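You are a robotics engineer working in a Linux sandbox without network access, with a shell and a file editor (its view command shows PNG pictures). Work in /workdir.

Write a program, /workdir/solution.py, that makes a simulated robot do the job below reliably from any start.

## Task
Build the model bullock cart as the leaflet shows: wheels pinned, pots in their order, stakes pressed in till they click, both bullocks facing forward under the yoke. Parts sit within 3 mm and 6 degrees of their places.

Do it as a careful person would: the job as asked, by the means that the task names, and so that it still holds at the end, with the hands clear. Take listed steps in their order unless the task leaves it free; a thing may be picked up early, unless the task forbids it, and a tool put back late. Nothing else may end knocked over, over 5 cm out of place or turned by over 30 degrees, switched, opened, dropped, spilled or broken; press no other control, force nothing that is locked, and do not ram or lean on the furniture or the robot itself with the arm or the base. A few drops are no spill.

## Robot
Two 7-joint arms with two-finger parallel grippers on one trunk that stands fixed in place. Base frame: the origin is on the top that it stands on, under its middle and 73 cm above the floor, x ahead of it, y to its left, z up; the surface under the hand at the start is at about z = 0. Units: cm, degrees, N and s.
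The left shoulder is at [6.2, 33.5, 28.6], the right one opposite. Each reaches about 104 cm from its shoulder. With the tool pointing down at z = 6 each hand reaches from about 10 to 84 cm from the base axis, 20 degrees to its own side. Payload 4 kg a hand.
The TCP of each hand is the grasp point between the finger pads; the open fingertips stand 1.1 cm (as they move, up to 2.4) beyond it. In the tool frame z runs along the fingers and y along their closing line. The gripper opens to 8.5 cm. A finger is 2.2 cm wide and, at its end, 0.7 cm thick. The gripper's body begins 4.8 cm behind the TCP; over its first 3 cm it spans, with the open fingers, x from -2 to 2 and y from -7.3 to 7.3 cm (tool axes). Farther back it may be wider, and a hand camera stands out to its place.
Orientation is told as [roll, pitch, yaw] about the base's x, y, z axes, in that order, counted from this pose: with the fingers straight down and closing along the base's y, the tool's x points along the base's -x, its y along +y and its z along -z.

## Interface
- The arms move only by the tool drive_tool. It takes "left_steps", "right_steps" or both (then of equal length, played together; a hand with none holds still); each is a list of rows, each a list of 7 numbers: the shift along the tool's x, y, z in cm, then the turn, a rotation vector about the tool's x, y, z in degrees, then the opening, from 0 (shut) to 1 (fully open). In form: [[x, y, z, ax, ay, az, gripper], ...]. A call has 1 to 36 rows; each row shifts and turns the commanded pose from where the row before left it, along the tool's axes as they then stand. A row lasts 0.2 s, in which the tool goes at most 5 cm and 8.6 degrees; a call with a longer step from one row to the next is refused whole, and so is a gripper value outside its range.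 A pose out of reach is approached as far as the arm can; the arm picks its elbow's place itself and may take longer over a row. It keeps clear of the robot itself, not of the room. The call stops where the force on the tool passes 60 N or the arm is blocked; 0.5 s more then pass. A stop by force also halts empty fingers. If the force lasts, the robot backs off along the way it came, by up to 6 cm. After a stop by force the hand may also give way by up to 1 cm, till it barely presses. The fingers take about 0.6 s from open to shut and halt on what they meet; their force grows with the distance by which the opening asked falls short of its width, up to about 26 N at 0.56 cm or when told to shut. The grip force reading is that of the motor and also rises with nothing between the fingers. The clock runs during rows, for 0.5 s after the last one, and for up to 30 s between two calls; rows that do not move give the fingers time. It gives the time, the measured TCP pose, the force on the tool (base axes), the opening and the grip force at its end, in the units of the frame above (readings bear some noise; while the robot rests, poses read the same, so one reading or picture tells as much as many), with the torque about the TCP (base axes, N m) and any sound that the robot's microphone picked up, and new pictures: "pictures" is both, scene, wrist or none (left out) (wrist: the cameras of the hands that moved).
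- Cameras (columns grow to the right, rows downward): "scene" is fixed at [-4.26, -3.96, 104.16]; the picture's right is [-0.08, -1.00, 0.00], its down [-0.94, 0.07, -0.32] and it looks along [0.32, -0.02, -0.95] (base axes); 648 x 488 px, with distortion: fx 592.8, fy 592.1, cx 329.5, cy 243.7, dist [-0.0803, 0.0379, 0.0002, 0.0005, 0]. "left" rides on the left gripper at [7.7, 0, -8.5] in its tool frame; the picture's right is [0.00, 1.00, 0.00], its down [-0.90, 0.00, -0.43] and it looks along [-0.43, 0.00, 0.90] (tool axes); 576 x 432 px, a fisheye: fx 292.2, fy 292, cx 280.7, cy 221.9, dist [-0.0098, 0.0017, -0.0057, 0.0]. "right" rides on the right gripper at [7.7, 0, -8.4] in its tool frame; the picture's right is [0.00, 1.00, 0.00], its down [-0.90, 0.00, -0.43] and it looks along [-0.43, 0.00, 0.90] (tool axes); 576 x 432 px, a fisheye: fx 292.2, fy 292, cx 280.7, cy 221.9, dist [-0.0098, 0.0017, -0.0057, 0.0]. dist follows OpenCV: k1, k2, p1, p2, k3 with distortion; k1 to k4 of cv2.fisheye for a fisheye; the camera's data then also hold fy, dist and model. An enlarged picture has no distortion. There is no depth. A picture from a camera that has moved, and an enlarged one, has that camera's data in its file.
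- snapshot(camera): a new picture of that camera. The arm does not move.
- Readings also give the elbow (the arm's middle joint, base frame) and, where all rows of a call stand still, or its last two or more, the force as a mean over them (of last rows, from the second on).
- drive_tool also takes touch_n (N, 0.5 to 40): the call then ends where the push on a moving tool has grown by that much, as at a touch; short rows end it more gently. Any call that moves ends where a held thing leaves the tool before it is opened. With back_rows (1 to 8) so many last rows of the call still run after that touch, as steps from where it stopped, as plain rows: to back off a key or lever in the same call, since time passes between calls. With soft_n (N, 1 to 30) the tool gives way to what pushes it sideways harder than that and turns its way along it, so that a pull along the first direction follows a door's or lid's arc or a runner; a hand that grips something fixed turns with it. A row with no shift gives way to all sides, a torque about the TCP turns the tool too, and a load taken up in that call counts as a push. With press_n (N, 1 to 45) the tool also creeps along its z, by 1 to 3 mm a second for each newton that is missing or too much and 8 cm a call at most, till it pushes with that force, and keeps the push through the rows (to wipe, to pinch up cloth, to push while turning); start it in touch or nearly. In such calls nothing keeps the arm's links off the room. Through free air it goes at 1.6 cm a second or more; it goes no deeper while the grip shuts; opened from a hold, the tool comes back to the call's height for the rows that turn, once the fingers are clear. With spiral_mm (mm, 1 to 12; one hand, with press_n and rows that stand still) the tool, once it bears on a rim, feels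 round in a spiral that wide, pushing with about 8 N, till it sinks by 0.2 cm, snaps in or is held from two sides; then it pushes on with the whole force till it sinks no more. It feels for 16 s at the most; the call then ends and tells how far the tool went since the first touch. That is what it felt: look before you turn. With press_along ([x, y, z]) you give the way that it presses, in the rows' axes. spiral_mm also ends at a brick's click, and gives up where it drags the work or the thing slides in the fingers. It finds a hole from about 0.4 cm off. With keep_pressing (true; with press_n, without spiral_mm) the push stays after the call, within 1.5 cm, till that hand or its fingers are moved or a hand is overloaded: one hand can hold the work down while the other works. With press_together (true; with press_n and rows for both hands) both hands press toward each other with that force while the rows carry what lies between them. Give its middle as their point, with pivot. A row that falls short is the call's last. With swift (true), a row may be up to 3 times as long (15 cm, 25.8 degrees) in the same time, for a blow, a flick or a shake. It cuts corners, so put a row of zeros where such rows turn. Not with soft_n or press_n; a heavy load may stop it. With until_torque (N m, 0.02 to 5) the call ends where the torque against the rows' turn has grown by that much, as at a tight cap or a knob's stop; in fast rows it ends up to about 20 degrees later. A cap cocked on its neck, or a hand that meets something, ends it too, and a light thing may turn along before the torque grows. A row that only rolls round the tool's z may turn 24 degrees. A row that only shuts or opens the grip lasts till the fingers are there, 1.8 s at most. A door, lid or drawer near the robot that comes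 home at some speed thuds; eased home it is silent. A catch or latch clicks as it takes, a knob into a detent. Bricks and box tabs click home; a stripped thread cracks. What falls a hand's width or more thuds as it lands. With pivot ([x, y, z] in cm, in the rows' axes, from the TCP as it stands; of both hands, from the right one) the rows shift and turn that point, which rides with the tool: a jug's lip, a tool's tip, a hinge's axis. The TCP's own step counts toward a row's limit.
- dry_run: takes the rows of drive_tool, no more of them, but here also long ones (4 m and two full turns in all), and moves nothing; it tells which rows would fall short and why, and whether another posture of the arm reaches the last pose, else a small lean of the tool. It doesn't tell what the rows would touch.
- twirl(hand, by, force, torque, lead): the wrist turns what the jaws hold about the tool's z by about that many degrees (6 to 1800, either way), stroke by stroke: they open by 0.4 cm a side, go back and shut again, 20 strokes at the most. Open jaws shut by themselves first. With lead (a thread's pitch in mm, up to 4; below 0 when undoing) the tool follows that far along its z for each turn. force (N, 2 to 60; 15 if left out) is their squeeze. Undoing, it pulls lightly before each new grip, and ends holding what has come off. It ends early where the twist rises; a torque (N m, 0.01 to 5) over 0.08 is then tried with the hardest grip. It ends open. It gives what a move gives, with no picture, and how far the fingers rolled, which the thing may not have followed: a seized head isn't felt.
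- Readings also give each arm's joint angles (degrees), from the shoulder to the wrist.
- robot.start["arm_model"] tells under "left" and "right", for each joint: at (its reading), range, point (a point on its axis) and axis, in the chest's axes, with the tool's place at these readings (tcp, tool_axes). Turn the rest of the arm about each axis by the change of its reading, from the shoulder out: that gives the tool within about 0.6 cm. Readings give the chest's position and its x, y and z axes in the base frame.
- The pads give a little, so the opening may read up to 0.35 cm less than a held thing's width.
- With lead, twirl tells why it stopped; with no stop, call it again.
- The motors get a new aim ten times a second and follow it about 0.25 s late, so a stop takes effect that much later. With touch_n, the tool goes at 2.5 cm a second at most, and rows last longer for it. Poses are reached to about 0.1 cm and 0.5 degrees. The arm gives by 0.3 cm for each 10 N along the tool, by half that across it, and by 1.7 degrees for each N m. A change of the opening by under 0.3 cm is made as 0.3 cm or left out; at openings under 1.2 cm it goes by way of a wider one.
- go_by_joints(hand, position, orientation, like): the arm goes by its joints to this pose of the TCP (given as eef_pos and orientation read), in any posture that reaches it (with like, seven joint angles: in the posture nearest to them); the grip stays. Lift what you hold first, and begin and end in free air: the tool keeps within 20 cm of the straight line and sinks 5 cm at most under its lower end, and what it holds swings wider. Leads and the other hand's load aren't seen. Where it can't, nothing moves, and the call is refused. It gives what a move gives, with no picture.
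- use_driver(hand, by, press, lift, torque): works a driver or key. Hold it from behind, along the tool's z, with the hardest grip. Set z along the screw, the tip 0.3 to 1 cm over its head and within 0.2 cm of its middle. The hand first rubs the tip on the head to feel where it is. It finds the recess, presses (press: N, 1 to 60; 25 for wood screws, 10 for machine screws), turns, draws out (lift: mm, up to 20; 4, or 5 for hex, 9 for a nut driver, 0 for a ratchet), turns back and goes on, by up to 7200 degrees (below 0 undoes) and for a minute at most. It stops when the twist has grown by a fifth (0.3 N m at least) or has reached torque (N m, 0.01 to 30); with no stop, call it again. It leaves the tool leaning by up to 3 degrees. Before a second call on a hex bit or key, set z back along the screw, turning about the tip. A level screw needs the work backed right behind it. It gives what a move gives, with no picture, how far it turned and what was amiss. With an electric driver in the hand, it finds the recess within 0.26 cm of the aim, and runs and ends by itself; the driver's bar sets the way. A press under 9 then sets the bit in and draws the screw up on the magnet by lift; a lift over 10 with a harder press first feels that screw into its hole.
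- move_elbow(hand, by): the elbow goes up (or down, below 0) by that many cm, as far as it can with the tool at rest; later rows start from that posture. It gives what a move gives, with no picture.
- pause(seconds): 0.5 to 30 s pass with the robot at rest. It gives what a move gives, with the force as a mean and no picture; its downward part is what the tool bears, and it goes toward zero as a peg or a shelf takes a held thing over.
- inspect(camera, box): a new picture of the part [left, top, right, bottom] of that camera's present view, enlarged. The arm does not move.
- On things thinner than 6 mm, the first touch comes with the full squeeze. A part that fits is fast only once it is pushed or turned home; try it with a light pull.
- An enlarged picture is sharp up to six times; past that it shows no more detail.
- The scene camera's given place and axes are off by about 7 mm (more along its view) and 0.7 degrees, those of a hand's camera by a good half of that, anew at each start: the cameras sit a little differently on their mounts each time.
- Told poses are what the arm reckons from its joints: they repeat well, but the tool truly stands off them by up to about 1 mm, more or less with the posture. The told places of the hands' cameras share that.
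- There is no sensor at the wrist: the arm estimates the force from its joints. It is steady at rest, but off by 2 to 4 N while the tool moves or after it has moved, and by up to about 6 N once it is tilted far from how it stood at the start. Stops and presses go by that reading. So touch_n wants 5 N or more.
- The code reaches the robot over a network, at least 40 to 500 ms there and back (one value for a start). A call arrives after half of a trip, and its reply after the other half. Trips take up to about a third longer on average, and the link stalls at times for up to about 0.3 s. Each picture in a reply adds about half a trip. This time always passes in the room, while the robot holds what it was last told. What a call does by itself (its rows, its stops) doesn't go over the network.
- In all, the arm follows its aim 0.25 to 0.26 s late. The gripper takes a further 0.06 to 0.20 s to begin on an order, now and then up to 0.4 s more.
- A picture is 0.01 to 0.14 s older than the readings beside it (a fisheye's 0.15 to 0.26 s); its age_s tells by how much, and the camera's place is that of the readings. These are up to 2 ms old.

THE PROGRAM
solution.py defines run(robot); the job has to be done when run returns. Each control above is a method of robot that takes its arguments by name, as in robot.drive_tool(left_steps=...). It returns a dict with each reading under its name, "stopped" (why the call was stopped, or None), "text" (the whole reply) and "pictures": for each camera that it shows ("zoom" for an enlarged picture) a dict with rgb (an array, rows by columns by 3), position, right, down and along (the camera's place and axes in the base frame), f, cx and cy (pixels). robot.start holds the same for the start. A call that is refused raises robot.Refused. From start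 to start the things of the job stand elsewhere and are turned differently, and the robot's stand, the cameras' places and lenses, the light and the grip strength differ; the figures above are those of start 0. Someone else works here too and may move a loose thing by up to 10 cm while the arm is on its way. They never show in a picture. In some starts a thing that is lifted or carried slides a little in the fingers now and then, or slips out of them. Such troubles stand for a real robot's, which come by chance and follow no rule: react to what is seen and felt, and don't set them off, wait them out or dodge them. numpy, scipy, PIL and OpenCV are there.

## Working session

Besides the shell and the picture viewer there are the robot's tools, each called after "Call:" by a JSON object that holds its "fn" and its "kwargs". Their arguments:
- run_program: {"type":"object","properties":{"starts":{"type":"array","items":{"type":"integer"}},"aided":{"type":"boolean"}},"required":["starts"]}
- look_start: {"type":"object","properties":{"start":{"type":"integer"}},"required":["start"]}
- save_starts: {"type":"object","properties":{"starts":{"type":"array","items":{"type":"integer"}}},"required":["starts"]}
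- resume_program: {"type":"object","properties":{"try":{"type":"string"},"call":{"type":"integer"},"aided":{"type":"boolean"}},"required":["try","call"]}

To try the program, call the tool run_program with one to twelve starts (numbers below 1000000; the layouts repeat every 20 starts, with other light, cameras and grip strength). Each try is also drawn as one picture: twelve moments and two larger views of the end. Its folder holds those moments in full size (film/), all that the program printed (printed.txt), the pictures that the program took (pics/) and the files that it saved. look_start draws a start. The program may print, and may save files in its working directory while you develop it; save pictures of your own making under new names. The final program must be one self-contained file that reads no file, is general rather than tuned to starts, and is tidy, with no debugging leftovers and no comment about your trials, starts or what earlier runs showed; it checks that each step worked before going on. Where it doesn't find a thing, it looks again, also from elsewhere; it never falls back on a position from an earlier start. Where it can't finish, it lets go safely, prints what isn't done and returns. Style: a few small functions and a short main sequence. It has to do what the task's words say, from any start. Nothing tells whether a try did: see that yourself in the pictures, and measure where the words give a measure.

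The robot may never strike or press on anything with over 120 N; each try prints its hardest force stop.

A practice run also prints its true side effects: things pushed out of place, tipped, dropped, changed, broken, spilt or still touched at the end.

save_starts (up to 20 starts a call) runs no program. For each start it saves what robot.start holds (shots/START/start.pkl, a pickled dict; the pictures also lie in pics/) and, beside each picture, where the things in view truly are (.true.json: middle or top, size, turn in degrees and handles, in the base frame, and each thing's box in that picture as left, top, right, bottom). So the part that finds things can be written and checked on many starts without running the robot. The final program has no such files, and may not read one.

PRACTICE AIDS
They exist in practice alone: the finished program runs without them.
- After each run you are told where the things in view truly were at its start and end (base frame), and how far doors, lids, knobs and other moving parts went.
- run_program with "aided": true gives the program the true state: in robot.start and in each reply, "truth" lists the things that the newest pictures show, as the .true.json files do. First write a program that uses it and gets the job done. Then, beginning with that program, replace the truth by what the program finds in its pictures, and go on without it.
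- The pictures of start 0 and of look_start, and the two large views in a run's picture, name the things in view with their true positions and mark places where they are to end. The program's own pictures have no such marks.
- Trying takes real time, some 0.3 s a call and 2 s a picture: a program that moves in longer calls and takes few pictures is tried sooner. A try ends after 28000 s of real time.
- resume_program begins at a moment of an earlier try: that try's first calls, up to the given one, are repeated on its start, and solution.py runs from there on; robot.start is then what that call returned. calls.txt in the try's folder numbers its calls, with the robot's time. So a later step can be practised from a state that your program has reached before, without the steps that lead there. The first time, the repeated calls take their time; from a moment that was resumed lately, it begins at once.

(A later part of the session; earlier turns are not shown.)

```bash
cd /workdir; cat src/a_head.py src/b_shape.py src/c_parts.py src/d_kinds.py
```

```text
"""Builds the model bullock cart with two arms, guided by the hand cameras. Units: cm, degrees, N."""
import itertools
from collections import Counter
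from dataclasses import dataclass, field, replace
from functools import cached_property, lru_cache

import cv2
import numpy as np
from scipy.ndimage import gaussian_filter1d, maximum_filter
from scipy.spatial import ConvexHull
from scipy.spatial.distance import cdist
from scipy.spatial.transform import Rotation

X, Y, Z = np.eye(3)


class Trouble(Exception):
    """A step did not work."""


# ---------------------------------------------------------------- poses (4 x 4 matrices)

def unit(v):
    return v / np.maximum(np.linalg.norm(v, axis=-1, keepdims=True), 1e-9)


def frame(position=(0, 0, 0), axes=np.eye(3)):
    pose = np.eye(4)
    pose[:3, :3], pose[:3, 3] = axes, position
    return pose


def shift(x=0.0, y=0.0, z=0.0):
    return frame((x, y, z))


def turn(axis, degrees):
    return frame(axes=Rotation.from_rotvec(np.radians(degrees) * np.asarray(axis)).as_matrix())


def inverse(pose):
    return frame(-pose[:3, :3].T @ pose[:3, 3], pose[:3, :3].T)


def placed(pose, points):
    return np.asarray(points) @ pose[:3, :3].T + pose[:3, 3]


def nudged(pose, step):
    """The pose shifted by step[:3] and turned about its own origin by step[3:], along the outer axes."""
    return frame(pose[:3, 3] + step[:3], Rotation.from_rotvec(step[3:], degrees=True).as_matrix() @ pose[:3, :3])


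def step_between(a, b):
    """The step that nudges pose a into pose b."""
    return np.r_[b[:3, 3] - a[:3, 3], Rotation.from_matrix(b[:3, :3] @ a[:3, :3].T).as_rotvec(degrees=True)]


def alike(a, b, distance):
    """Whether two poses lie within this distance and eight degrees of each other."""
    return np.linalg.norm(a[:3, 3] - b[:3, 3]) < distance and np.trace(a[:3, :3].T @ b[:3, :3]) > 2.98


def angle_between(u, v):
    return np.degrees(np.arccos(np.clip(unit(u) @ unit(v), -1, 1)))


FINGERS_DOWN = turn(Y, 180)


# ---------------------------------------------------------------- shapes

# Each paint's hue, its tolerance (degrees) and its least strength, measured from the colour of bare wood.
HUES = {"red": (-10, 18, 0.35), "pink": (28, 12, 0.3), "purple": (74, 16, 0.3), "blue": (120, 16, 0.35),
        "teal": (171, 13, 0.3), "green": (-155, 18, 0.25), "yellow": (-77, 14, 0.33), "orange": (-44, 13, 0.33),
        "white": (130, 45, 0.08)}
PAINTS = ["plain", *HUES]


class Shape:
    """A rigid thing: points on its edges to match in pictures, and convex blocks that stand for its bulk."""

    def __init__(self, edges=np.zeros((0, 14)), blocks=()):
        self.edges, self.blocks = edges, list(blocks)
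        self.points, self.tangents, self.side_a, self.side_b = (edges[:, i:i + 3] for i in (0, 3, 6, 9))
        self.paints, self.weights = edges[:, 12].astype(int), edges[:, 13]

    def __add__(self, other):
        return Shape(np.vstack([self.edges, other.edges]), self.blocks + other.blocks)

    def at(self, pose):
        directions = (self.edges[:, 3:12].reshape(-1, 3) @ pose[:3, :3].T).reshape(-1, 9)
        edges = np.hstack([placed(pose, self.points), directions, self.edges[:, 12:]])
        return Shape(edges, [block.at(pose) for block in self.blocks])

    def plain(self, weight):
        """The same shape without its paint, and with edges that count so much."""
        return Shape(self.edges * np.r_[np.ones(12), 0, weight], self.blocks)

    def bulk(self):
        return Shape(blocks=self.blocks)

    def corners(self):
        return np.vstack([block.corners for block in self.blocks])

    def coat(self, count=50):
        """Points just under the painted surface, each with its paint and weight."""
        painted = np.flatnonzero(self.paints)
        odds = self.weights[painted] / self.weights[painted].sum()
        picks = painted[np.searchsorted(np.cumsum(odds), (np.arange(count) + 0.5) / count)]
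        points = self.points[picks] - 0.25 * unit(self.side_a[picks] + self.side_b[picks])
        return np.c_[points, self.paints[picks], np.full(count, 1 / count)]


class Block:
    """A convex solid."""

    def __init__(self, corners, planes=None):
        self.corners = np.asarray(corners, float)
        self.planes = np.unique(ConvexHull(self.corners).equations.round(4), axis=0) if planes is None else planes
        self.middle = (self.corners.min(0) + self.corners.max(0)) / 2
        self.radius = np.linalg.norm(self.corners - self.middle, axis=1).max()

    def at(self, pose):
        return Block(placed(pose, self.corners), self.planes @ inverse(pose))

    def distance(self, points):
        """About how far the points lie outside; below zero inside."""
        return (points @ self.planes[:, :3].T + self.planes[:, 3]).max(1)

    def hides(self, points, eye):
        at_points = points @ self.planes[:, :3].T + self.planes[:, 3] + 0.02
        at_eye = self.planes[:, :3] @ eye + self.planes[:, 3] + 0.02
        crossing = at_points / np.where(np.abs(at_points - at_eye) < 1e-9, 1e-9, at_points - at_eye)
        enters = np.where(at_points > at_eye, crossing, 0).max(1)
        leaves = np.where(at_points <= at_eye, crossing, 1).min(1)
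        return np.maximum(enters, 0) < np.minimum(leaves, 1)


def inside(points, blocks):
    return np.any([np.zeros(len(points), bool)] + [block.distance(points) < 0 for block in blocks], axis=0)


def together(shapes):
    return sum(shapes, Shape())


def mesh_edges(vertices, faces, paint, weight, spacing):
    """Points along every edge that two faces share, with the normals of both."""
    sides = {}
    for face in faces:
        ring = vertices[list(face)]
        normal = unit(np.cross(ring, np.roll(ring, -1, 0)).sum(0))
        for pair in zip(face, face[1:] + face[:1]):
            sides.setdefault(tuple(sorted(pair)), []).append(normal)
    rows = []
    for (i, j), normals in sides.items():
        along = vertices[j] - vertices[i]
        length = np.linalg.norm(along)
        if len(normals) == 2 and length > 1e-6:
            count = int(length / spacing + 0.713) or 1
            share = weight * min(length / count / spacing, 1.0)
            for k in range(count):
                point = vertices[i] + along * (k + 0.5) / count
                rows.append(np.r_[point, along / length, normals[0], normals[1], PAINTS.index(paint), share])
    return np.array(rows)


def bands(rings, size):
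    """Faces between successive rings of vertices."""
    return [(r * size + i, r * size + (i + 1) % size, (r + 1) * size + (i + 1) % size, (r + 1) * size + i)
            for r in range(rings - 1) for i in range(size)]


def circle(radius, z, sides):
    angles = np.arange(sides) * 2 * np.pi / sides
    return np.c_[radius * np.cos(angles), radius * np.sin(angles), np.full(sides, z)]


def column(radius, low, high):
    return Block(np.vstack([circle(radius, z, 12) for z in (low, high)]))


def lathe(profile, paint, cores=(), weight=1.0, sides=24, spacing=0.2):
    """A body of revolution about z. The (radius, z) profile has the material on its left;
    each core (first, last) names a stretch of it that is convex."""
    vertices = np.vstack([circle(r, z, sides) for r, z in profile])
    blocks = [Block(np.vstack([circle(r, z, 12) for r, z in profile[a:b + 1]])) for a, b in cores]
    return Shape(mesh_edges(vertices, bands(len(profile), sides), paint, weight, spacing), blocks)


def prism(outline, low, high, paint, cores=None, weight=1.0, spacing=0.3):
    """An anticlockwise (x, y) outline drawn out along z; each core lists corners that span a convex piece."""
    n = len(outline)
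    vertices = np.array([(x, y, z) for z in (low, high) for x, y in outline], float)
    faces = bands(2, n) + [tuple(range(n - 1, -1, -1)), tuple(range(n, 2 * n))]
    blocks = [Block(vertices[[i + k for i in core for k in (0, n)]]) for core in cores or [range(n)]]
    return Shape(mesh_edges(vertices, faces, paint, weight, spacing), blocks)


def box(xs, ys, zs, paint="plain", **style):
    return prism([(xs[0], ys[0]), (xs[1], ys[0]), (xs[1], ys[1]), (xs[0], ys[1])], *zs, paint, **style)


def hole(x, y, z, radius, paint="plain", **style):
    """The mouth of a hole in a face that looks up."""
    return lathe([(radius + 0.1, z), (radius, z), (radius + 0.1, z - 0.01)], paint, **style).at(shift(x, y))


def peg(x, y, low, high, radius, paint="plain", **style):
    profile = [(radius, low), (radius, high - 0.3), (radius / 2, high), (0, high)]
    return lathe(profile, paint, [(0, 3)], sides=16, **style).at(shift(x, y))


# ---------------------------------------------------------------- the model's parts
# The cart's frame lies on the table under the middle of the deck: x forward, y to its left.
# Each part's frame is set so that the part goes home along its own -z.

TRAY_Z, BOARD_Z, AXLE_Z, POLE_Z, DECK_Z = 0.6, 1.5, 6.3, 8.1, 8.5
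WELL_XS, STAKE_XS, STAKE_Y, PIN_Y, WHEEL_Y = (-4.6, 0, 4.6), (-6, 0, 6), 3.2, 7.65, 5.7
BULLOCK_X, BULLOCK_Y, YOKE_X = 14.1, 3.8, 18.3
SIDES = (-1, 1)


def cart_shape():
    axle = [(0, -8.7), (0.4, -8.7), (0.6, -8.4), (0.6, 8.4), (0.4, 8.7), (0, 8.7)]
    pieces = [box((-7.95, 24.95), (-7.45, 7.45), (0.08, BOARD_Z - 0.05), weight=0.3, spacing=0.6),
              box((-7.5, 7.5), (-4, 4), (7.1, DECK_Z)),
              box((-0.9, 0.9), (-4.5, 4.5), (5.4, 7.1)).bulk(),
              box((-1.0, 1.0), (-2.5, 2.5), (BOARD_Z, 5.4)).bulk(),
              lathe(axle, "plain", [(0, 5)], weight=0.5, spacing=0.3).at(shift(z=AXLE_Z) @ turn(X, 90)),
              box((7.5, 17.5), (-0.48, 0.48), (7.2, POLE_Z)),
              box((17.5, 19.08), (-0.98, 0.98), (7.2, POLE_Z)),
              peg(YOKE_X, 0, POLE_Z, 9.7, 0.3)]
    pieces += [hole(x, 0, DECK_Z, 1.33) for x in WELL_XS]
    for side in SIDES:
        pieces += [hole(x, side * STAKE_Y, DECK_Z, 0.32, sides=16, weight=2) for x in STAKE_XS]
        pieces += [hole(0, side * PIN_Y, AXLE_Z + 0.575, 0.24, sides=16, weight=2)]
        pieces += [peg(BULLOCK_X + x, side * BULLOCK_Y, BOARD_Z, 2.6, 0.275, weight=2) for x in (-1.2, 1.2)]
    return together(pieces)


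def wheel_shape():
    rim = [(3.6, -0.495), (4.4, -0.495), (4.49, -0.4), (4.49, 0.4), (4.4, 0.495), (3.6, 0.495), (3.6, -0.495)]
    hub = [(0.65, -1.1), (1.1, -1.1), (1.1, 1.1), (0.65, 1.1), (0.65, -1.1)]
    felloe = box((3.65, 4.35), (-1.1, 1.1), (-0.52, 0.52)).bulk()
    spokes = Shape(blocks=[column(3.6, -0.25, 0.25)])
    return together([lathe(rim, "red", sides=48, spacing=0.3), lathe(hub, "yellow", [(1, 2)]), spokes]
                    + [felloe.at(turn(Z, angle)) for angle in range(0, 360, 30)])


def pin_shape():
    profile = [(0, -1.6), (0.1, -1.6), (0.2, -1.33), (0.2, 0), (0.52, 0), (0.595, 0.08), (0.595, 1.05), (0.47, 1.2),
               (0, 1.2)]
    return lathe(profile, "yellow", [(0, 3), (4, 8)], spacing=0.12)


def pot_shape(paint):
    profile = [(0, 0), (1.11, 0), (1.24, 0.19), (1.24, 1.05), (1.69, 1.99), (1.76, 2.29), (1.7, 2.67), (0.93, 3.8),
               (0.92, 4.25), (1.25, 4.62), (1.25, 4.98), (0, 4.98)]
    return lathe(profile, paint, [(0, 3), (3, 7), (7, 8), (8, 11)], sides=32)


def stake_shape():
    profile = [(0, -0.7), (0.17, -0.7), (0.31, -0.46), (0.31, 0), (0.59, 0.03), (0.59, 0.55), (0.52, 0.78),
               (0.59, 1.05), (0.59, 2.35), (0.52, 2.6), (0.59, 2.75), (0.59, 3.3), (0.275, 3.3), (0.275, 4.32),
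               (0.14, 4.6), (0, 4.6)]
    return lathe(profile, "yellow", [(0, 3), (4, 11), (12, 15)], spacing=0.12)


def bar_shape(length, holes, paint):
    mouths = together(hole(x, 0, 0.5, 0.38, weight=2) for x in holes)
    bar = box((-length / 2, length / 2), (-0.692, 0.692), (-0.5, 0.5), paint)
    return (bar + mouths + mouths.at(turn(X, 180))).at(shift(z=0.5))


def bullock_shape():
    side = [(2.33, 0.5), (3.37, 0.5), (3.46, 2.85), (4.58, 3.44), (5.57, 4.85), (7.04, 4.52), (7.87, 5.0), (7.79, 5.62),
            (6.44, 7.25), (5.82, 7.28), (5.38, 6.22), (3.18, 6.2), (2.76, 7.15), (1.95, 7.28), (1.34, 6.26),
            (-1.97, 6.08), (-3.11, 6.19), (-3.88, 5.52), (-3.7, 3.0), (-3.38, 0.5), (-2.33, 0.5), (-2.15, 2.52),
            (-1.66, 3.0), (1.58, 2.95), (2.24, 2.48)]
    cores = [(0, 1, 2, 23, 24), (18, 19, 20, 21, 22), (2, 3, 4, 10, 11, 14, 15, 16, 17, 18, 22, 23),
             (4, 5, 6, 7, 8, 9, 10), (11, 12, 13, 14)]
    horn = lathe([(0.2, 7.2), (0.09, 9.05)], "blue", [(0, 1)], sides=8).bulk()
    return together([prism(side, -0.96, 0.96, "plain", cores, weight=0.6).at(turn(X, 90)),
                     box((-2.0, 0.77), (-1.02, 1.02), (3.6, 6.34), "pink", weight=1.5),
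                     box((-4, 4), (-1.13, 1.13), (0, 0.5), "green", weight=0.6),
                     horn.at(shift(6.05, 0.7)), horn.at(shift(6.05, -0.7))])


def tray_shape():
    long_side, short_side = (box((-half, half), (-0.22, 0.22), (0, 1.6), spacing=0.6) for half in (14.4, 10.4))
    corner = long_side.at(shift(y=10.2)) + short_side.at(shift(x=14.2) @ turn(Z, 90))
    return corner + corner.at(turn(Z, 180)) + box((-14, 14), (-10, 10), (0, TRAY_Z)).bulk()


def fingertip_z(width):
    """How far the fingertips stand beyond the TCP; they swing out as they shut."""
    return 1.2 + np.sqrt(5.7 ** 2 - (width / 2 - 0.55) ** 2) - np.sqrt(5.7 ** 2 - 3.7 ** 2)


def finger_shape():
    """One finger, from the middle of its pad's tip."""
    corner = [(0.62 + 0.48 * np.cos(a), 0.48 * np.sin(a) - 0.48) for a in np.radians([0, 22.5, 45, 67.5, 90])]
    pad = prism([(-1.1, -3.75), (1.1, -3.75), *corner, *[(-x, z) for x, z in corner[::-1]]], -0.66, 0, "plain",
                spacing=0.2)
    back = prism([(-3.2, 0.66), (-0.65, 0.66), (-0.65, 1.15), (-1.14, 1.345), (-3.2, 1.345)], -0.7, 0.7, "plain",
                 spacing=0.2)
    return pad.at(turn(X, 90)) + back.at(turn(Y, -90))


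FINGER = finger_shape()
PALM = together([box((-2, 2), (-2.2, 2.2), (-7.5, -4.8)), box((-3.8, 3.8), (-4.2, 4.2), (-19, -7.5)),
                 box((-5.9, -3.6), (-1.5, 1.5), (-13, -8.0))]).bulk()
CAMERA_AND_WRIST = box((3.8, 9.6), (-1.6, 1.6), (-13.5, -8.0)).blocks + [column(4.8, -36, -19)]


@lru_cache
def gripper_shape(width):
    """The gripper at this opening, in the tool's frame, without its camera."""
    y, z = width / 2, fingertip_z(width)
    knuckle = Block([(x, *p) for x in (-1.5, 1.5) for p in ((y + 0.15, z - 3.2), (y + 1.45, z - 3.2), (0.5, -8), (2, -8))])
    elbow = 7.0 + 0.05 * y
    link = Block([(x, *p) for x in (-1.4, 1.4)
                  for p in ((y + 1, z - 3.7), (y + 3.1, z - 4.6), (elbow, z - 9.8), (3, -9))])
    finger = FINGER.at(shift(0, y, z)) + Shape(blocks=[knuckle, link])
    return finger + finger.at(turn(Z, 180)) + PALM


def hand_blocks(tool, width):
    return [block.at(tool) for block in gripper_shape(round(width, 1)).blocks + CAMERA_AND_WRIST]


# ---------------------------------------------------------------- kinds of things

SUPPORTS = (TRAY_Z, 0.0, BOARD_Z, DECK_Z)
SPINS = [turn(Z, angle) for angle in range(0, 360, 15)]


@dataclass(eq=False)
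class Kind:
    """What all things of one sort share."""
    name: str
    shape: Shape
    stored: np.ndarray                                  # how it stands at first, but for its place and heading
    fallen: list = field(default_factory=list)          # the other ways in which it can lie
    rack: Shape = Shape()                               # what holds it while it stands so
    twins: list = field(default_factory=lambda: [np.eye(4)])        # turns that leave it looking the same
    pinches: list = field(default_factory=list)         # where the pads may hold it while it goes into its seat
    rescues: list = field(default_factory=list)         # where else, to lift it when it has fallen
    entry: float = 0.0                                  # how far it slides into its seat
    coat: np.ndarray = None

    def __post_init__(self):
        self.coat = self.shape.coat() if self.coat is None else self.coat

    @property
    def round(self):
        return len(self.twins) >= len(SPINS)

    def rests(self):
        """One such thing in each of the ways in which it may be found, the first one as it is stored."""
        lowest = [placed(pose, self.shape.points)[:, 2].min() for pose in self.fallen]
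        return [Thing(self, self.stored, self.rack)] + [Thing(self, shift(z=z - low) @ pose) for z in SUPPORTS
                                                        for pose, low in zip(self.fallen, lowest)]


@dataclass(eq=False)
class Thing:
    kind: Kind
    pose: np.ndarray
    extra: Shape = Shape()                              # bulk that goes with it: its rack, or what is built on it

    @property
    def shape(self):
        return self.kind.shape + self.extra

    @property
    def blocks(self):
        return [block.at(self.pose) for block in self.shape.blocks]

    @property
    def coat(self):
        """The points of its coat that lie open, where they are now."""
        coat = self.kind.coat[~inside(self.kind.coat[:, :3], self.extra.blocks)]
        return np.c_[placed(self.pose, coat[:, :3]), coat[:, 3], coat[:, 4] / coat[:, 4].clip(0).sum()]


def pattern(paint, painted, bare):
    """A coat made of points that show the paint and points that do not."""
    return np.array([(*point, PAINTS.index(paint), sign / len(painted))
                     for points, sign in ((painted, 1), (bare, -1)) for point in points])


def pinch(width, x=0.0, z=0.0, roll=0.0):
    """A place for the pads (its z is the way in, its y the closing line), and the thing's width there."""
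    return shift(x, 0, z) @ turn(X, roll) @ FINGERS_DOWN, width


def bar_kind(name, length, holes, paint, pinch_xs):
    twins = [shift(z=0.5) @ turn(Z, a) @ turn(X, b) @ shift(z=-0.5) for a in (0, 180) for b in (0, 180)]
    rescues = [pinch(width, x, 0.5, roll) for x in (3, 0, length / 2 - 0.8) for width, roll in ((1.0, 90), (1.4, 0))]
    return Kind(name, bar_shape(length, holes, paint), shift(z=TRAY_Z), [np.eye(4), turn(X, 90)], twins=twins,
                pinches=[pinch(1.4, x, 0.9) for x in pinch_xs], rescues=rescues, entry=1.3 if len(holes) > 1 else 1.6)


def pot_kind(paint):
    return Kind(paint + " pot", pot_shape(paint), shift(z=TRAY_Z), [np.eye(4), turn(Y, 77), turn(Y, 101), turn(Y, 180)],
                twins=SPINS, pinches=[pinch(2.5, z=4.75)], rescues=[pinch(3.5, z=2.2), pinch(2.5, z=0.2)], entry=0.8)


def cart_kind():
    green = [(x, 0, POLE_Z) for x in np.arange(8, 19, 0.5)] + [(x, y, 8.3) for x in WELL_XS for y in (-0.6, 0, 0.6)]
    bare = [(x, 0, DECK_Z) for x in (-6.8, -2.3, 2.3, 6.4, 6.8)] + [(x, 0, POLE_Z) for x in (19.8, 20.2, 20.6)]
    return Kind("cart", cart_shape(), np.eye(4), coat=pattern("green", green, bare))


def leaflet_kind():
    sheet = box((0.7, 30.5), (-21, 21), (-0.3, 0), spacing=0.6).at(LEAFLET_SLOPE)
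    margins = [(1.2, y, 0) for y in np.linspace(-20, 20, 16)] + [(x, y, 0) for x in (3, 6, 9) for y in (-20, 20)]
    beside = [(x, y, 0) for x in (0.5, 2, 4) for y in (-22.5, 22.5)] + [(-1.2, y, 0) for y in np.linspace(-20, 20, 16)]
    return Kind("leaflet", sheet + Shape(blocks=[Block([*sheet.corners(), (18, -21, 0), (18, 21, 0)])]), np.eye(4),
                coat=pattern("white", placed(LEAFLET_SLOPE, margins), beside))


LEAFLET_SLOPE = turn(Y, -60)
LEAFLET = leaflet_kind()
CART = cart_kind()
TRAY = Kind("tray", tray_shape(), np.eye(4), coat=np.zeros((0, 5)))
WHEEL = Kind("wheel", wheel_shape(), shift(z=5.1) @ turn(X, 90), [turn(X, 10), turn(X, 90)],
             box((-4, 4), (-5.1, -2.2), (-1.2, 1.2)).bulk(), SPINS + [spin @ turn(X, 180) for spin in SPINS],
             [(shift(x=4.1) @ turn(Y, -90) @ turn(Z, 90), 1.0)], [pinch(2.2, z=0.9)], 4.1)
PIN = Kind("linchpin", pin_shape(), shift(z=2.4), [turn(Y, 90), turn(Y, 180)],
           box((-1.1, 1.1), (-1.1, 1.1), (-2.4, 0)).bulk(), SPINS, [pinch(1.19, z=0.9)], [pinch(0.4, z=-1.3)], 1.6)
STAKE = Kind("stake", stake_shape(), shift(z=1.5), [turn(Y, 90)], box((-1.2, 1.2), (-1.2, 1.2), (-1.5, 0)).bulk(),
             SPINS, [pinch(1.19, z=2.3)], [pinch(1.19, z=0.2), pinch(1.19, z=0.8)], 0.7)
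POTS = {paint: pot_kind(paint) for paint in ("orange", "purple", "teal")}
RAIL = bar_kind("rail", 14.4, STAKE_XS, "blue", (2.3, 6.4))
YOKE = bar_kind("yoke", 11.6, [0], "red", [0])
BULLOCK = Kind("bullock", bullock_shape(), shift(z=TRAY_Z), [np.eye(4), turn(X, 90), turn(X, -90)],
               pinches=[pinch(2.0, x, z) for x, z in ((-0.6, 5.7), (2.4, 6.2), (4.3, 5.7))],
               rescues=[pinch(3.35, -0.3, 4.65, roll) for roll in (90, -90)], entry=1.1)
KIT = {WHEEL: 2, BULLOCK: 2, RAIL: 2, YOKE: 1, **dict.fromkeys(POTS.values(), 1), STAKE: 6, PIN: 2}
```

```bash
cd /workdir; cat src/e_view.py src/f_find.py src/g_arm.py
```

```text
# ---------------------------------------------------------------- pictures

class View:
    """One picture from a hand's camera, with the tool's pose and the jaws' width at that moment."""

    def __init__(self, picture, tool, mount, width=0.0, tint=np.ones(3)):
        self.picture, self.tool, self.width, self.tint = picture, tool, width, tint
        self.pose = tool @ mount
        self.rgb = np.asarray(picture["rgb"], np.float32)
        self.focal = np.array([picture["f"], picture.get("fy", picture["f"])])
        self.centre = np.array([picture["cx"], picture["cy"]])
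        self.bend = np.asarray(picture["dist"], float) if picture.get("model") == "fisheye" else None
        self.size = np.array(self.rgb.shape[1::-1])

    @cached_property
    def paints(self):
        """For each paint, how surely each pixel shows it; in place of "plain", whether the pixel shows anything."""
        shades = cv2.GaussianBlur(self.rgb, (0, 0), 0.8) / np.float32(self.tint) + 0.05
        chroma = np.log(shades[..., 0] / shades[..., 1]) + 1j * np.log(shades[..., 2] / shades[..., 1])
        hue, strength, lit = np.angle(chroma, deg=True), np.abs(chroma), np.clip(shades.max(2) / 0.15 - 1.7, 0, 1)
        maps = [lit * np.clip(2 - np.abs((hue - middle + 180) % 360 - 180) / tolerance * 1.4, 0, 1)
                * np.clip(strength / least * 1.5 - 1, 0, 1) for middle, tolerance, least in HUES.values()]
        return np.float32([lit, *maps])

    def pixels(self, points):
        """Where points given in the camera's own frame appear."""
        if self.bend is None:
            return points[..., :2] / np.maximum(points[..., 2:], 1e-3) * self.focal + self.centre
        off_axis = np.maximum(np.hypot(points[..., 0], points[..., 1]), 1e-9)
        angle = np.minimum(np.arctan2(off_axis, points[..., 2]), 1.5)
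        bent = angle * np.polyval([*self.bend[::-1], 1], angle ** 2)
        return points[..., :2] * (bent / off_axis)[..., None] * self.focal + self.centre

    def project(self, points):
        return self.pixels(placed(inverse(self.pose), points))

    def rays(self, pixels):
        flat = (np.asarray(pixels, float).reshape(-1, 2) - self.centre) / self.focal
        if self.bend is not None:
            flat = cv2.fisheye.undistortPoints(flat[:, None], np.eye(3), self.bend)[:, 0]
        return unit(np.c_[flat, np.ones(len(flat))]) @ self.pose[:3, :3].T

    def on_level(self, pixels, z):
        """The points at height z that the pixels show."""
        rays, eye = self.rays(pixels), self.pose[:3, 3]
        return eye + rays * (z - eye[2]) / np.minimum(rays[:, 2:], -1e-3)

    def shows(self, pixels, margin=3):
        inside = ((pixels > margin) & (pixels < self.size - 1 - margin)).all(-1)
        return inside if self.bend is None else inside & (np.linalg.norm(pixels - self.centre, axis=-1) < 305)


def sample(image, pixels, border=cv2.BORDER_REPLICATE):
    """The image between its pixels; pixels has the shape (rows, columns, 2)."""
    return cv2.remap(image, np.asarray(pixels, np.float32), None, cv2.INTER_LINEAR, borderMode=border)


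def hidden(points, eye, blocks):
    result = np.zeros(len(points), bool)
    sight = unit(points - eye)
    for block in blocks:
        offset = block.middle - eye
        near = np.flatnonzero(~result & (offset @ offset - (sight @ offset) ** 2 < block.radius ** 2))
        if len(near):
            result[near] = block.hides(points[near], eye)
    return result


class Outline:
    """The edge points of a shape that a view shows, with their pixels and the pixel directions across them."""

    def __init__(self, view, shape, pose, hiders=()):
        to_camera = inverse(view.pose) @ pose
        eye = inverse(to_camera)[:3, 3]
        sight = unit(eye - shape.points)
        facing_a, facing_b = (shape.side_a * sight).sum(1), (shape.side_b * sight).sum(1)
        rim = facing_a * facing_b < 0
        crease = (np.minimum(facing_a, facing_b) > 0.15) & ((shape.side_a * shape.side_b).sum(1) < 0.6)
        keep = np.flatnonzero((rim | crease) & (np.abs((shape.tangents * sight).sum(1)) < 0.93))
        keep = keep[view.shows(view.pixels(placed(to_camera, shape.points[keep])))]
        outward = unit(shape.side_a[keep] + shape.side_b[keep])
        lifted = shape.points[keep] + 0.04 * outward
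        own, covered = hidden(lifted, eye, shape.blocks), hidden(placed(pose, lifted), view.pose[:3, 3], hiders)
        self.covered = shape.weights[keep] @ (covered & ~own & rim[keep] & (shape.paints[keep] > 0))
        keep, lifted = keep[~own & ~covered], lifted[~own & ~covered]
        self.view, self.points, self.rim = view, shape.points[keep], rim[keep]
        self.paints, self.weights = shape.paints[keep], shape.weights[keep]
        local = placed(to_camera, self.points)
        self.pixels = view.pixels(local)
        self.along = unit(view.pixels(local + 0.02 * shape.tangents[keep] @ to_camera[:3, :3].T) - self.pixels)
        self.across = self.along[:, ::-1] * [1, -1]
        inward = ((view.pixels(placed(to_camera, lifted)) - self.pixels) * self.across).sum(1) < 0
        self.across[inward] *= -1
        self.scale = view.focal[0] / np.linalg.norm(local, axis=1)

    def find_edges(self, reach):
        """For each point, the four clearest picture edges within reach (cm): their offsets (pixels) and clarity."""
        span = int(np.clip(reach * np.median(self.scale), 3, 40)) + 3
        offsets = np.arange(-span, span + 0.1, 0.5)
        line = self.pixels[:, None] + offsets[:, None] * self.across[:, None]
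        colours = sum(sample(self.view.rgb, line + k * self.along[:, None]) for k in (-1.2, 0, 1.2)) / 3
        slope = np.linalg.norm(gaussian_filter1d(colours, 1.6, axis=1, order=1), axis=2) * 2
        before, here, after = slope[:, :-2], slope[:, 1:-1], slope[:, 2:]
        peaks = np.where((here >= before) & (here > after), here, 0)
        best = np.argsort(-peaks, axis=1)[:, :4]
        before, here, after, peaks = (np.take_along_axis(a, best, 1) for a in (before, here, after, peaks))
        self.found = offsets[1:-1][best] + 0.25 * (before - after) / np.minimum(before - 2 * here + after, -1e-6)
        self.clarity = peaks ** 2 / (peaks ** 2 + 6.0 ** 2 + (0.4 * peaks[:, :1]) ** 2)

    def contrast(self):
        """For each point of the painted silhouette, how well its paint fills the inside and stops at the edge."""
        chosen = np.flatnonzero(self.rim & (self.paints > 0))
        step = self.across[chosen] * np.maximum(0.2 * self.scale[chosen, None], 2)
        columns, rows = np.clip(self.pixels[chosen] + [-step, step], 0, self.view.size - 1).round().astype(int).T
        inside, outside = self.view.paints[self.paints[chosen, None], rows, columns].T
        return inside * (1 - 0.7 * outside), self.weights[chosen]

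    def offsets(self, to_camera):
        """How far the points move across their edges when the shape stands at to_camera instead."""
        return ((self.view.pixels(placed(to_camera, self.points)) - self.pixels) * self.across).sum(1)

    def pull(self, offsets, slack):
        """The gap to the likeliest picture edge for each point, and how far it can be trusted."""
        gaps = self.found - offsets[:, None]
        width = np.hypot(slack * self.scale, 0.6)[:, None]
        likely = self.clarity * np.exp(-0.5 * (gaps / width) ** 2)
        best = likely.argmax(1)[:, None]
        return np.take_along_axis(gaps, best, 1)[:, 0], np.take_along_axis(likely, best, 1)[:, 0]


def align(sights, relate, leeway, reach=0.25):
    """Finds the numbers x, each within about its leeway of zero, that lay shapes onto their pictures' edges.

    sights lists (view, shape, hiders); relate(x) gives for each the poses (of the camera, of the shape).
    Returns x and the share of edge points that agree."""
    leeway = np.asarray(leeway, float)
    x, agreement = np.zeros(len(leeway)), 0.0
    probes = np.vstack([np.zeros(len(x)), 1e-3 * np.eye(len(x))])
    for slack in (reach, reach / 2, min(reach / 4, 0.06), 0.025):
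        outlines, used = [], []
        for k, ((view, shape, hiders), (camera, pose)) in enumerate(zip(sights, relate(x))):
            outline = Outline(view, shape, view.pose @ inverse(camera) @ pose, hiders)
            if len(outline.points) > 3:
                outline.find_edges(2 * slack)
                outlines.append(outline)
                used.append(k)
        if not outlines:
            return x, 0.0
        moves = np.array([np.concatenate([o.offsets(inverse(pairs[k][0]) @ pairs[k][1]) for o, k in zip(outlines, used)])
                          for pairs in map(relate, x + probes)])
        slopes, start = (moves[1:] - moves[0]).T / 1e-3, x
        weights = np.concatenate([o.weights for o in outlines])
        noise = np.concatenate([np.hypot(0.04 * o.scale, 0.8) for o in outlines])
        ends = np.cumsum([len(o.points) for o in outlines])[:-1]
        for width in slack * np.array([1, 1, 0.8, 0.8, 0.6, 0.6]):
            pulls = [o.pull(part, width) for o, part in zip(outlines, np.split(slopes @ (x - start), ends))]
            gaps, trust = (np.concatenate(column) for column in zip(*pulls))
            weighted = slopes.T * (weights * trust / noise ** 2)
            information = weighted @ slopes + np.diag(leeway ** -2)
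            x = x + np.linalg.solve(information, weighted @ gaps - x / leeway ** 2)
        agreement = weights @ np.minimum(trust / 0.4, 1) / weights.sum()
    return x, agreement


# ---------------------------------------------------------------- finding things

CELL, BORDER = 0.3, 110
FLOOR_PLAN = np.stack(np.meshgrid(np.arange(2, 68, CELL), np.arange(-70, 58, CELL), indexing="ij"), -1)
GOOD = 0.25                                             # the least mark by which a thing counts as found
AT_REST, TUMBLED = (0.5, 0.5, 0.003, 0.2, 0.2, 8), (0.7, 0.7, 0.7, 15, 15, 12)          # leeways: x, y, z, turns


def hiders_for(view, blocks):
    return blocks + [block.at(view.tool) for block in gripper_shape(round(view.width, 1)).blocks]


def likeness(sights, poses):
    """How well a shape's paints fill its silhouette in its views, from 0 to 1."""
    if not sights[0][1].paints.any():
        return 1.0
    outlines = [Outline(view, shape, pose, hiders) for (view, shape, hiders), pose in zip(sights, poses)]
    marks, weights = (np.concatenate(column) for column in zip(*(outline.contrast() for outline in outlines)))
    return marks @ weights / (weights.sum() + 0.25 * sum(outline.covered for outline in outlines) + 3)


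def fit(views, thing, blocks, leeway=AT_REST, reach=0.4):
    """Lays a thing's edges onto the views. Returns a mark from 0 to 1, and the thing where it fits."""
    sights = [(view, thing.shape, hiders_for(view, blocks)) for view in views]
    step, agreement = align(sights, lambda x: [(view.pose, nudged(thing.pose, x)) for view in views], leeway, reach)
    step[3:] -= thing.kind.round * thing.pose[:3, 2] * (thing.pose[:3, 2] @ step[3:])
    pose = nudged(thing.pose, step)
    return agreement * likeness(sights, [pose] * len(views)), replace(thing, pose=pose)


def overlaps(thing, blocks):
    return inside(thing.coat[:, :3], blocks).mean() > 0.25


class Survey:
    """The paints that several views show, gathered level by level over the table."""

    def __init__(self, views):
        self.views = views
        self.pixels, self.layer = lru_cache(1)(self.pixels), lru_cache(150)(self.layer)

    def pixels(self, level):
        points = np.dstack([FLOOR_PLAN, np.full(FLOOR_PLAN.shape[:2], level * CELL)])
        return [np.float32(view.project(points)) for view in self.views]

    def layer(self, paint, level):
        painted, seen = (sum(sample(view.paints[k], pixels, cv2.BORDER_CONSTANT)
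                             for view, pixels in zip(self.views, self.pixels(level))) for k in (paint, 0))
        return np.pad(cv2.GaussianBlur(painted / (seen + 0.5), (0, 0), 0.6), BORDER)

    def hints(self, thing):
        """The likeliest places and headings for a thing that rests as this one does, each with a mark."""
        coat = thing.coat[np.argsort(thing.coat[:, 2])]
        middle = np.r_[(coat.min(0) + coat.max(0))[:2] / 2, 0]
        spread = np.linalg.norm(coat[:, :2] - middle[:2], axis=1).max()
        upright = thing.kind.round and abs(thing.pose[2, 2]) > 0.99
        headings = [0] if upright else np.linspace(0, 360, 2 * int(np.clip(6 * spread, 12, 60)), endpoint=False)
        layers = [self.layer(int(paint), round(z / CELL)) for z, paint in coat[:, 2:4]]
        rows, columns = FLOOR_PLAN.shape[:2]
        marks = np.zeros((len(headings), rows, columns), np.float32)
        for total, heading in zip(marks, headings):
            cells = np.round(placed(turn(Z, heading), coat[:, :3] - middle)[:, :2] / CELL).astype(int) + BORDER
            for layer, (i, j), weight in zip(layers, cells, coat[:, 4]):
                cv2.scaleAdd(layer[i:i + rows, j:j + columns], weight, total, total)
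        peaks = np.argwhere((marks > 0.2) & (marks == maximum_filter(marks, (5, 7, 7), mode="wrap")))
        return [(marks[h, i, j],
                 replace(thing, pose=shift(*FLOOR_PLAN[i, j]) @ turn(Z, headings[h]) @ shift(*-middle) @ thing.pose))
                for h, i, j in peaks[np.argsort(-marks[tuple(peaks.T)])[:60]]]

    def find(self, rests, count, blocks):
        """Up to so many things that rest in one of these ways and stand clear of the blocks."""
        hints = sorted((hint for rest in rests for hint in self.hints(rest)), key=lambda hint: -hint[0])
        free = [thing for _, thing in hints if not overlaps(thing, blocks)][:6 * count + 2 * len(rests)]
        fits = [fit(self.views, hint, blocks) for hint in free]
        if len(rests) > 1:
            fits += [(mark / 1.15, thing) for mark, thing in (fit(self.views, hint, blocks, TUMBLED, 0.6) for hint in free)]
        things = []
        for mark, thing in sorted(fits, key=lambda pair: -pair[0]):
            if mark > GOOD and len(things) < count and not overlaps(thing, blocks):
                things.append(thing)
                blocks = blocks + thing.blocks
        return things


def read_pot_order(view, leaflet):
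    """The pots' paints from rear to front in the leaflet's plan, where they show as discs in line with the pole."""
    step, pitch = 0.1, 18
    sheet = np.stack(np.meshgrid(np.arange(1.5, 10, step), np.arange(-20, 20, step), [0], indexing="ij"), -1)[:, :, 0]
    pixels = view.project(placed(leaflet.pose @ LEAFLET_SLOPE, sheet))
    shown = {paint: cv2.GaussianBlur(sample(view.paints[PAINTS.index(paint)], pixels, cv2.BORDER_CONSTANT), (0, 0), blur)
             for paint, blur in (*((paint, 3) for paint in POTS), ("green", 1))}
    marks = {order: max(np.min([np.roll(shown[paint], way * pitch * k, 1) for k, paint in enumerate((*order, "green"))],
                               axis=0).max() for way in SIDES) for order in itertools.permutations(POTS)}
    best, second = sorted(marks, key=marks.get, reverse=True)[:2]
    return best if marks[best] > 0.15 + 2 * marks[second] else None


# ---------------------------------------------------------------- the arms

MOUNT = frame((7.7, 0, -8.45), np.array([[0, 1, 0], [-0.903, 0, -0.4296], [-0.4296, 0, 0.903]]).T)
FULL_WIDTH = 8.5


class Arm:
    """The chain of one arm's joints, to tell what it can reach and in what posture."""

    def __init__(self, start, side):
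        model = start["arm_model"][side]
        self.chest = frame(start["chest position"], np.array(start["chest axes"]).T)
        self.at, self.points, self.axes = np.array(model["at"]), np.array(model["point"]), unit(np.array(model["axis"]))
        self.tool = frame(model["tcp"], Rotation.from_matrix(np.array(model["tool_axes"]).T).as_matrix())
        self.low, self.high = np.array(model["range"]).T + np.array([[7, 7, 7, 18, 7, 7, 7], [-7, -7, -7, -4, -7, -7, -7]])
        self.shoulder = placed(self.chest, self.points[1])
        self.wrist_length = np.linalg.norm(self.points[5] - model["tcp"])

    def forward(self, angles):
        """The tool's pose, and how it moves for a degree of each joint."""
        pose, points, axes = self.chest, [], []
        turns = Rotation.from_rotvec(self.axes * (angles - self.at)[:, None], degrees=True).as_matrix()
        for point, axis, turned in zip(self.points, self.axes, turns):
            points.append(placed(pose, point))
            axes.append(pose[:3, :3] @ axis)
            pose = pose @ frame(point - turned @ point, turned)
        pose = pose @ self.tool
        return pose, np.vstack([np.radians(np.cross(axes, pose[:3, 3] - points)).T, np.transpose(axes)])

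    def posture(self, goal):
        """Joint angles with the elbow up that reach the goal, or None."""
        reach = goal[:3, 3] - self.wrist_length * goal[:3, 2] - self.shoulder
        if not 25.5 < np.linalg.norm(reach) < 72.5:
            return None
        heading = np.degrees(np.arctan2(reach[1], reach[0])) * np.sign(self.axes[0, 2])
        angles = np.array([heading, 20.0, 0, 110, 0, 50, 0])
        for count in range(60):
            pose, jacobian = self.forward(angles)
            error = step_between(pose, goal)
            if count > 8 and np.abs(error).max() < 0.1:
                return angles
            free = np.ones(7)
            for _ in range(2):
                solver = np.linalg.pinv(jacobian * free, 1e-3)
                settle = np.array([0, 0, -0.5 * angles[2], 0, 0, 0, 0]) * free * (count < 30)
                change = solver @ error + settle - solver @ (jacobian @ settle)
                free = 1.0 - (((angles <= self.low) & (change < 0)) | ((angles >= self.high) & (change > 0)))
            angles = angles + change * min(1, 25 / max(np.abs(change).max(), 1e-9))
            if count < 12:
                angles[6] = (angles[6] + 180) % 360 - 180
            angles = np.clip(angles, self.low, self.high) if count >= 12 else angles
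            if count == 8 and ((angles < self.low) | (angles > self.high)).any():
                angles[6] = np.clip(angles[6], self.low[6], self.high[6])
        return None


class Hand:
    """One arm with its gripper and camera. Both hands share the latest readings."""

    def __init__(self, robot, side, readings):
        self.robot, self.side, self.readings = robot, side, readings
        self.arm, self.sign = Arm(robot.start, side), 1 if side == "left" else -1
        self.mount, self.tint = MOUNT, np.ones(3)
        self.opening, self.heard = FULL_WIDTH, ""
        self.load, self.span = None, 0.0                # the held thing, placed in the tool's frame, and its width
        self.origin = None                              # where the tool took it
        self.mishaps = []                               # tool poses at which something went wrong

    @property
    def pose(self):
        axes = Rotation.from_euler("xyz", self.readings[self.side + "_orientation"], degrees=True).as_matrix()
        return frame(self.readings[self.side + "_eef_pos"], axes) @ FINGERS_DOWN

    @property
    def width(self):
        return self.readings[self.side + "_width"]

    @property
    def angles(self):
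        return np.array(self.readings[self.side + "_joint angles"])

    @property
    def push(self):
        """How hard the tool bears down."""
        return self.readings[self.side + "_ft_force"][2]

    @property
    def held(self):
        return replace(self.load, pose=self.pose @ self.load.pose)

    @property
    def blocks(self):
        return hand_blocks(self.pose, self.width) + (self.held.blocks if self.load else [])

    def order(self, control, **arguments):
        """Calls a control and makes sure that a held thing is still there. Returns why it was stopped, if so."""
        try:
            reply = getattr(self.robot, control)(**arguments)
        except self.robot.Refused as refusal:
            raise Trouble(f"the {self.side} arm refused a move: {refusal}") from None
        self.readings.update(reply)
        self.heard += " ".join(line for line in reply["text"].splitlines() if line.startswith("heard"))
        if self.load and self.width < max(self.span - 0.5, self.span / 2):
            name = self.load.kind.name
            self.load, self.span = self.load if self.width > 0.2 else None, self.width
            raise Trouble(f"the {name} slipped from the {self.side} hand's grip")
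        return reply["stopped"]

    def follow(self, poses, **options):
        """Drives through the poses, one a row. Returns whether a touch that was asked for ended it."""
        rows = [[*map(float, step_between(np.eye(4), inverse(last) @ pose)), float(min(self.opening / FULL_WIDTH, 1))]
                for last, pose in zip([self.pose] + poses, poses)]
        for first in range(0, len(rows), 36):
            stopped = self.order("drive_tool", **{self.side + "_steps": rows[first:first + 36]}, **options)
            if stopped and not options:
                raise Trouble(f"the {self.side} hand was stopped: {stopped}")
            if stopped:
                return True
        return False

    def move(self, *goals, stride=3.0, **options):
        """Drives in straight lines through the goals, by stride cm a row at most."""
        poses = []
        for last, goal in zip((self.pose, *goals), goals):
            step = step_between(last, goal)
            count = int(max(np.linalg.norm(step[:3]) / stride, np.linalg.norm(step[3:]) / 7.5)) + 1
            poses += [nudged(last, step * (k + 1) / count) for k in range(count)]
        return self.follow(poses, **options)

    def swing(self, goal):
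        """Goes to the goal by the joints, into the posture with the elbow up."""
        orientation = Rotation.from_matrix((goal @ FINGERS_DOWN)[:3, :3]).as_euler("xyz", degrees=True)
        self.order("go_by_joints", hand=self.side, position=goal[:3, 3].tolist(), orientation=orientation.tolist(),
                   like=self.arm.posture(goal).tolist())

    def open_to(self, width):
        self.opening = width
        self.follow([self.pose])

    def look(self, points=None):
        """A picture from the hand's camera: all that it sees, or enlarged around the points."""
        if points is None:
            picture = self.robot.snapshot(camera=self.side)["pictures"][self.side]
        else:
            whole = View(self.robot.start["pictures"][self.side], self.pose, self.mount)
            pixels = whole.project(points)
            half = np.clip(np.ptp(pixels, axis=0).max() / 2 + 12, 48, 200)
            middle = np.clip((pixels.min(0) + pixels.max(0)) / 2, half, whole.size - half)
            part = np.r_[middle - half, middle + half].astype(int).tolist()
            picture = self.robot.inspect(camera=self.side, box=part)["pictures"]["zoom"]
        return View(picture, self.pose, self.mount, self.width, self.tint)
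```

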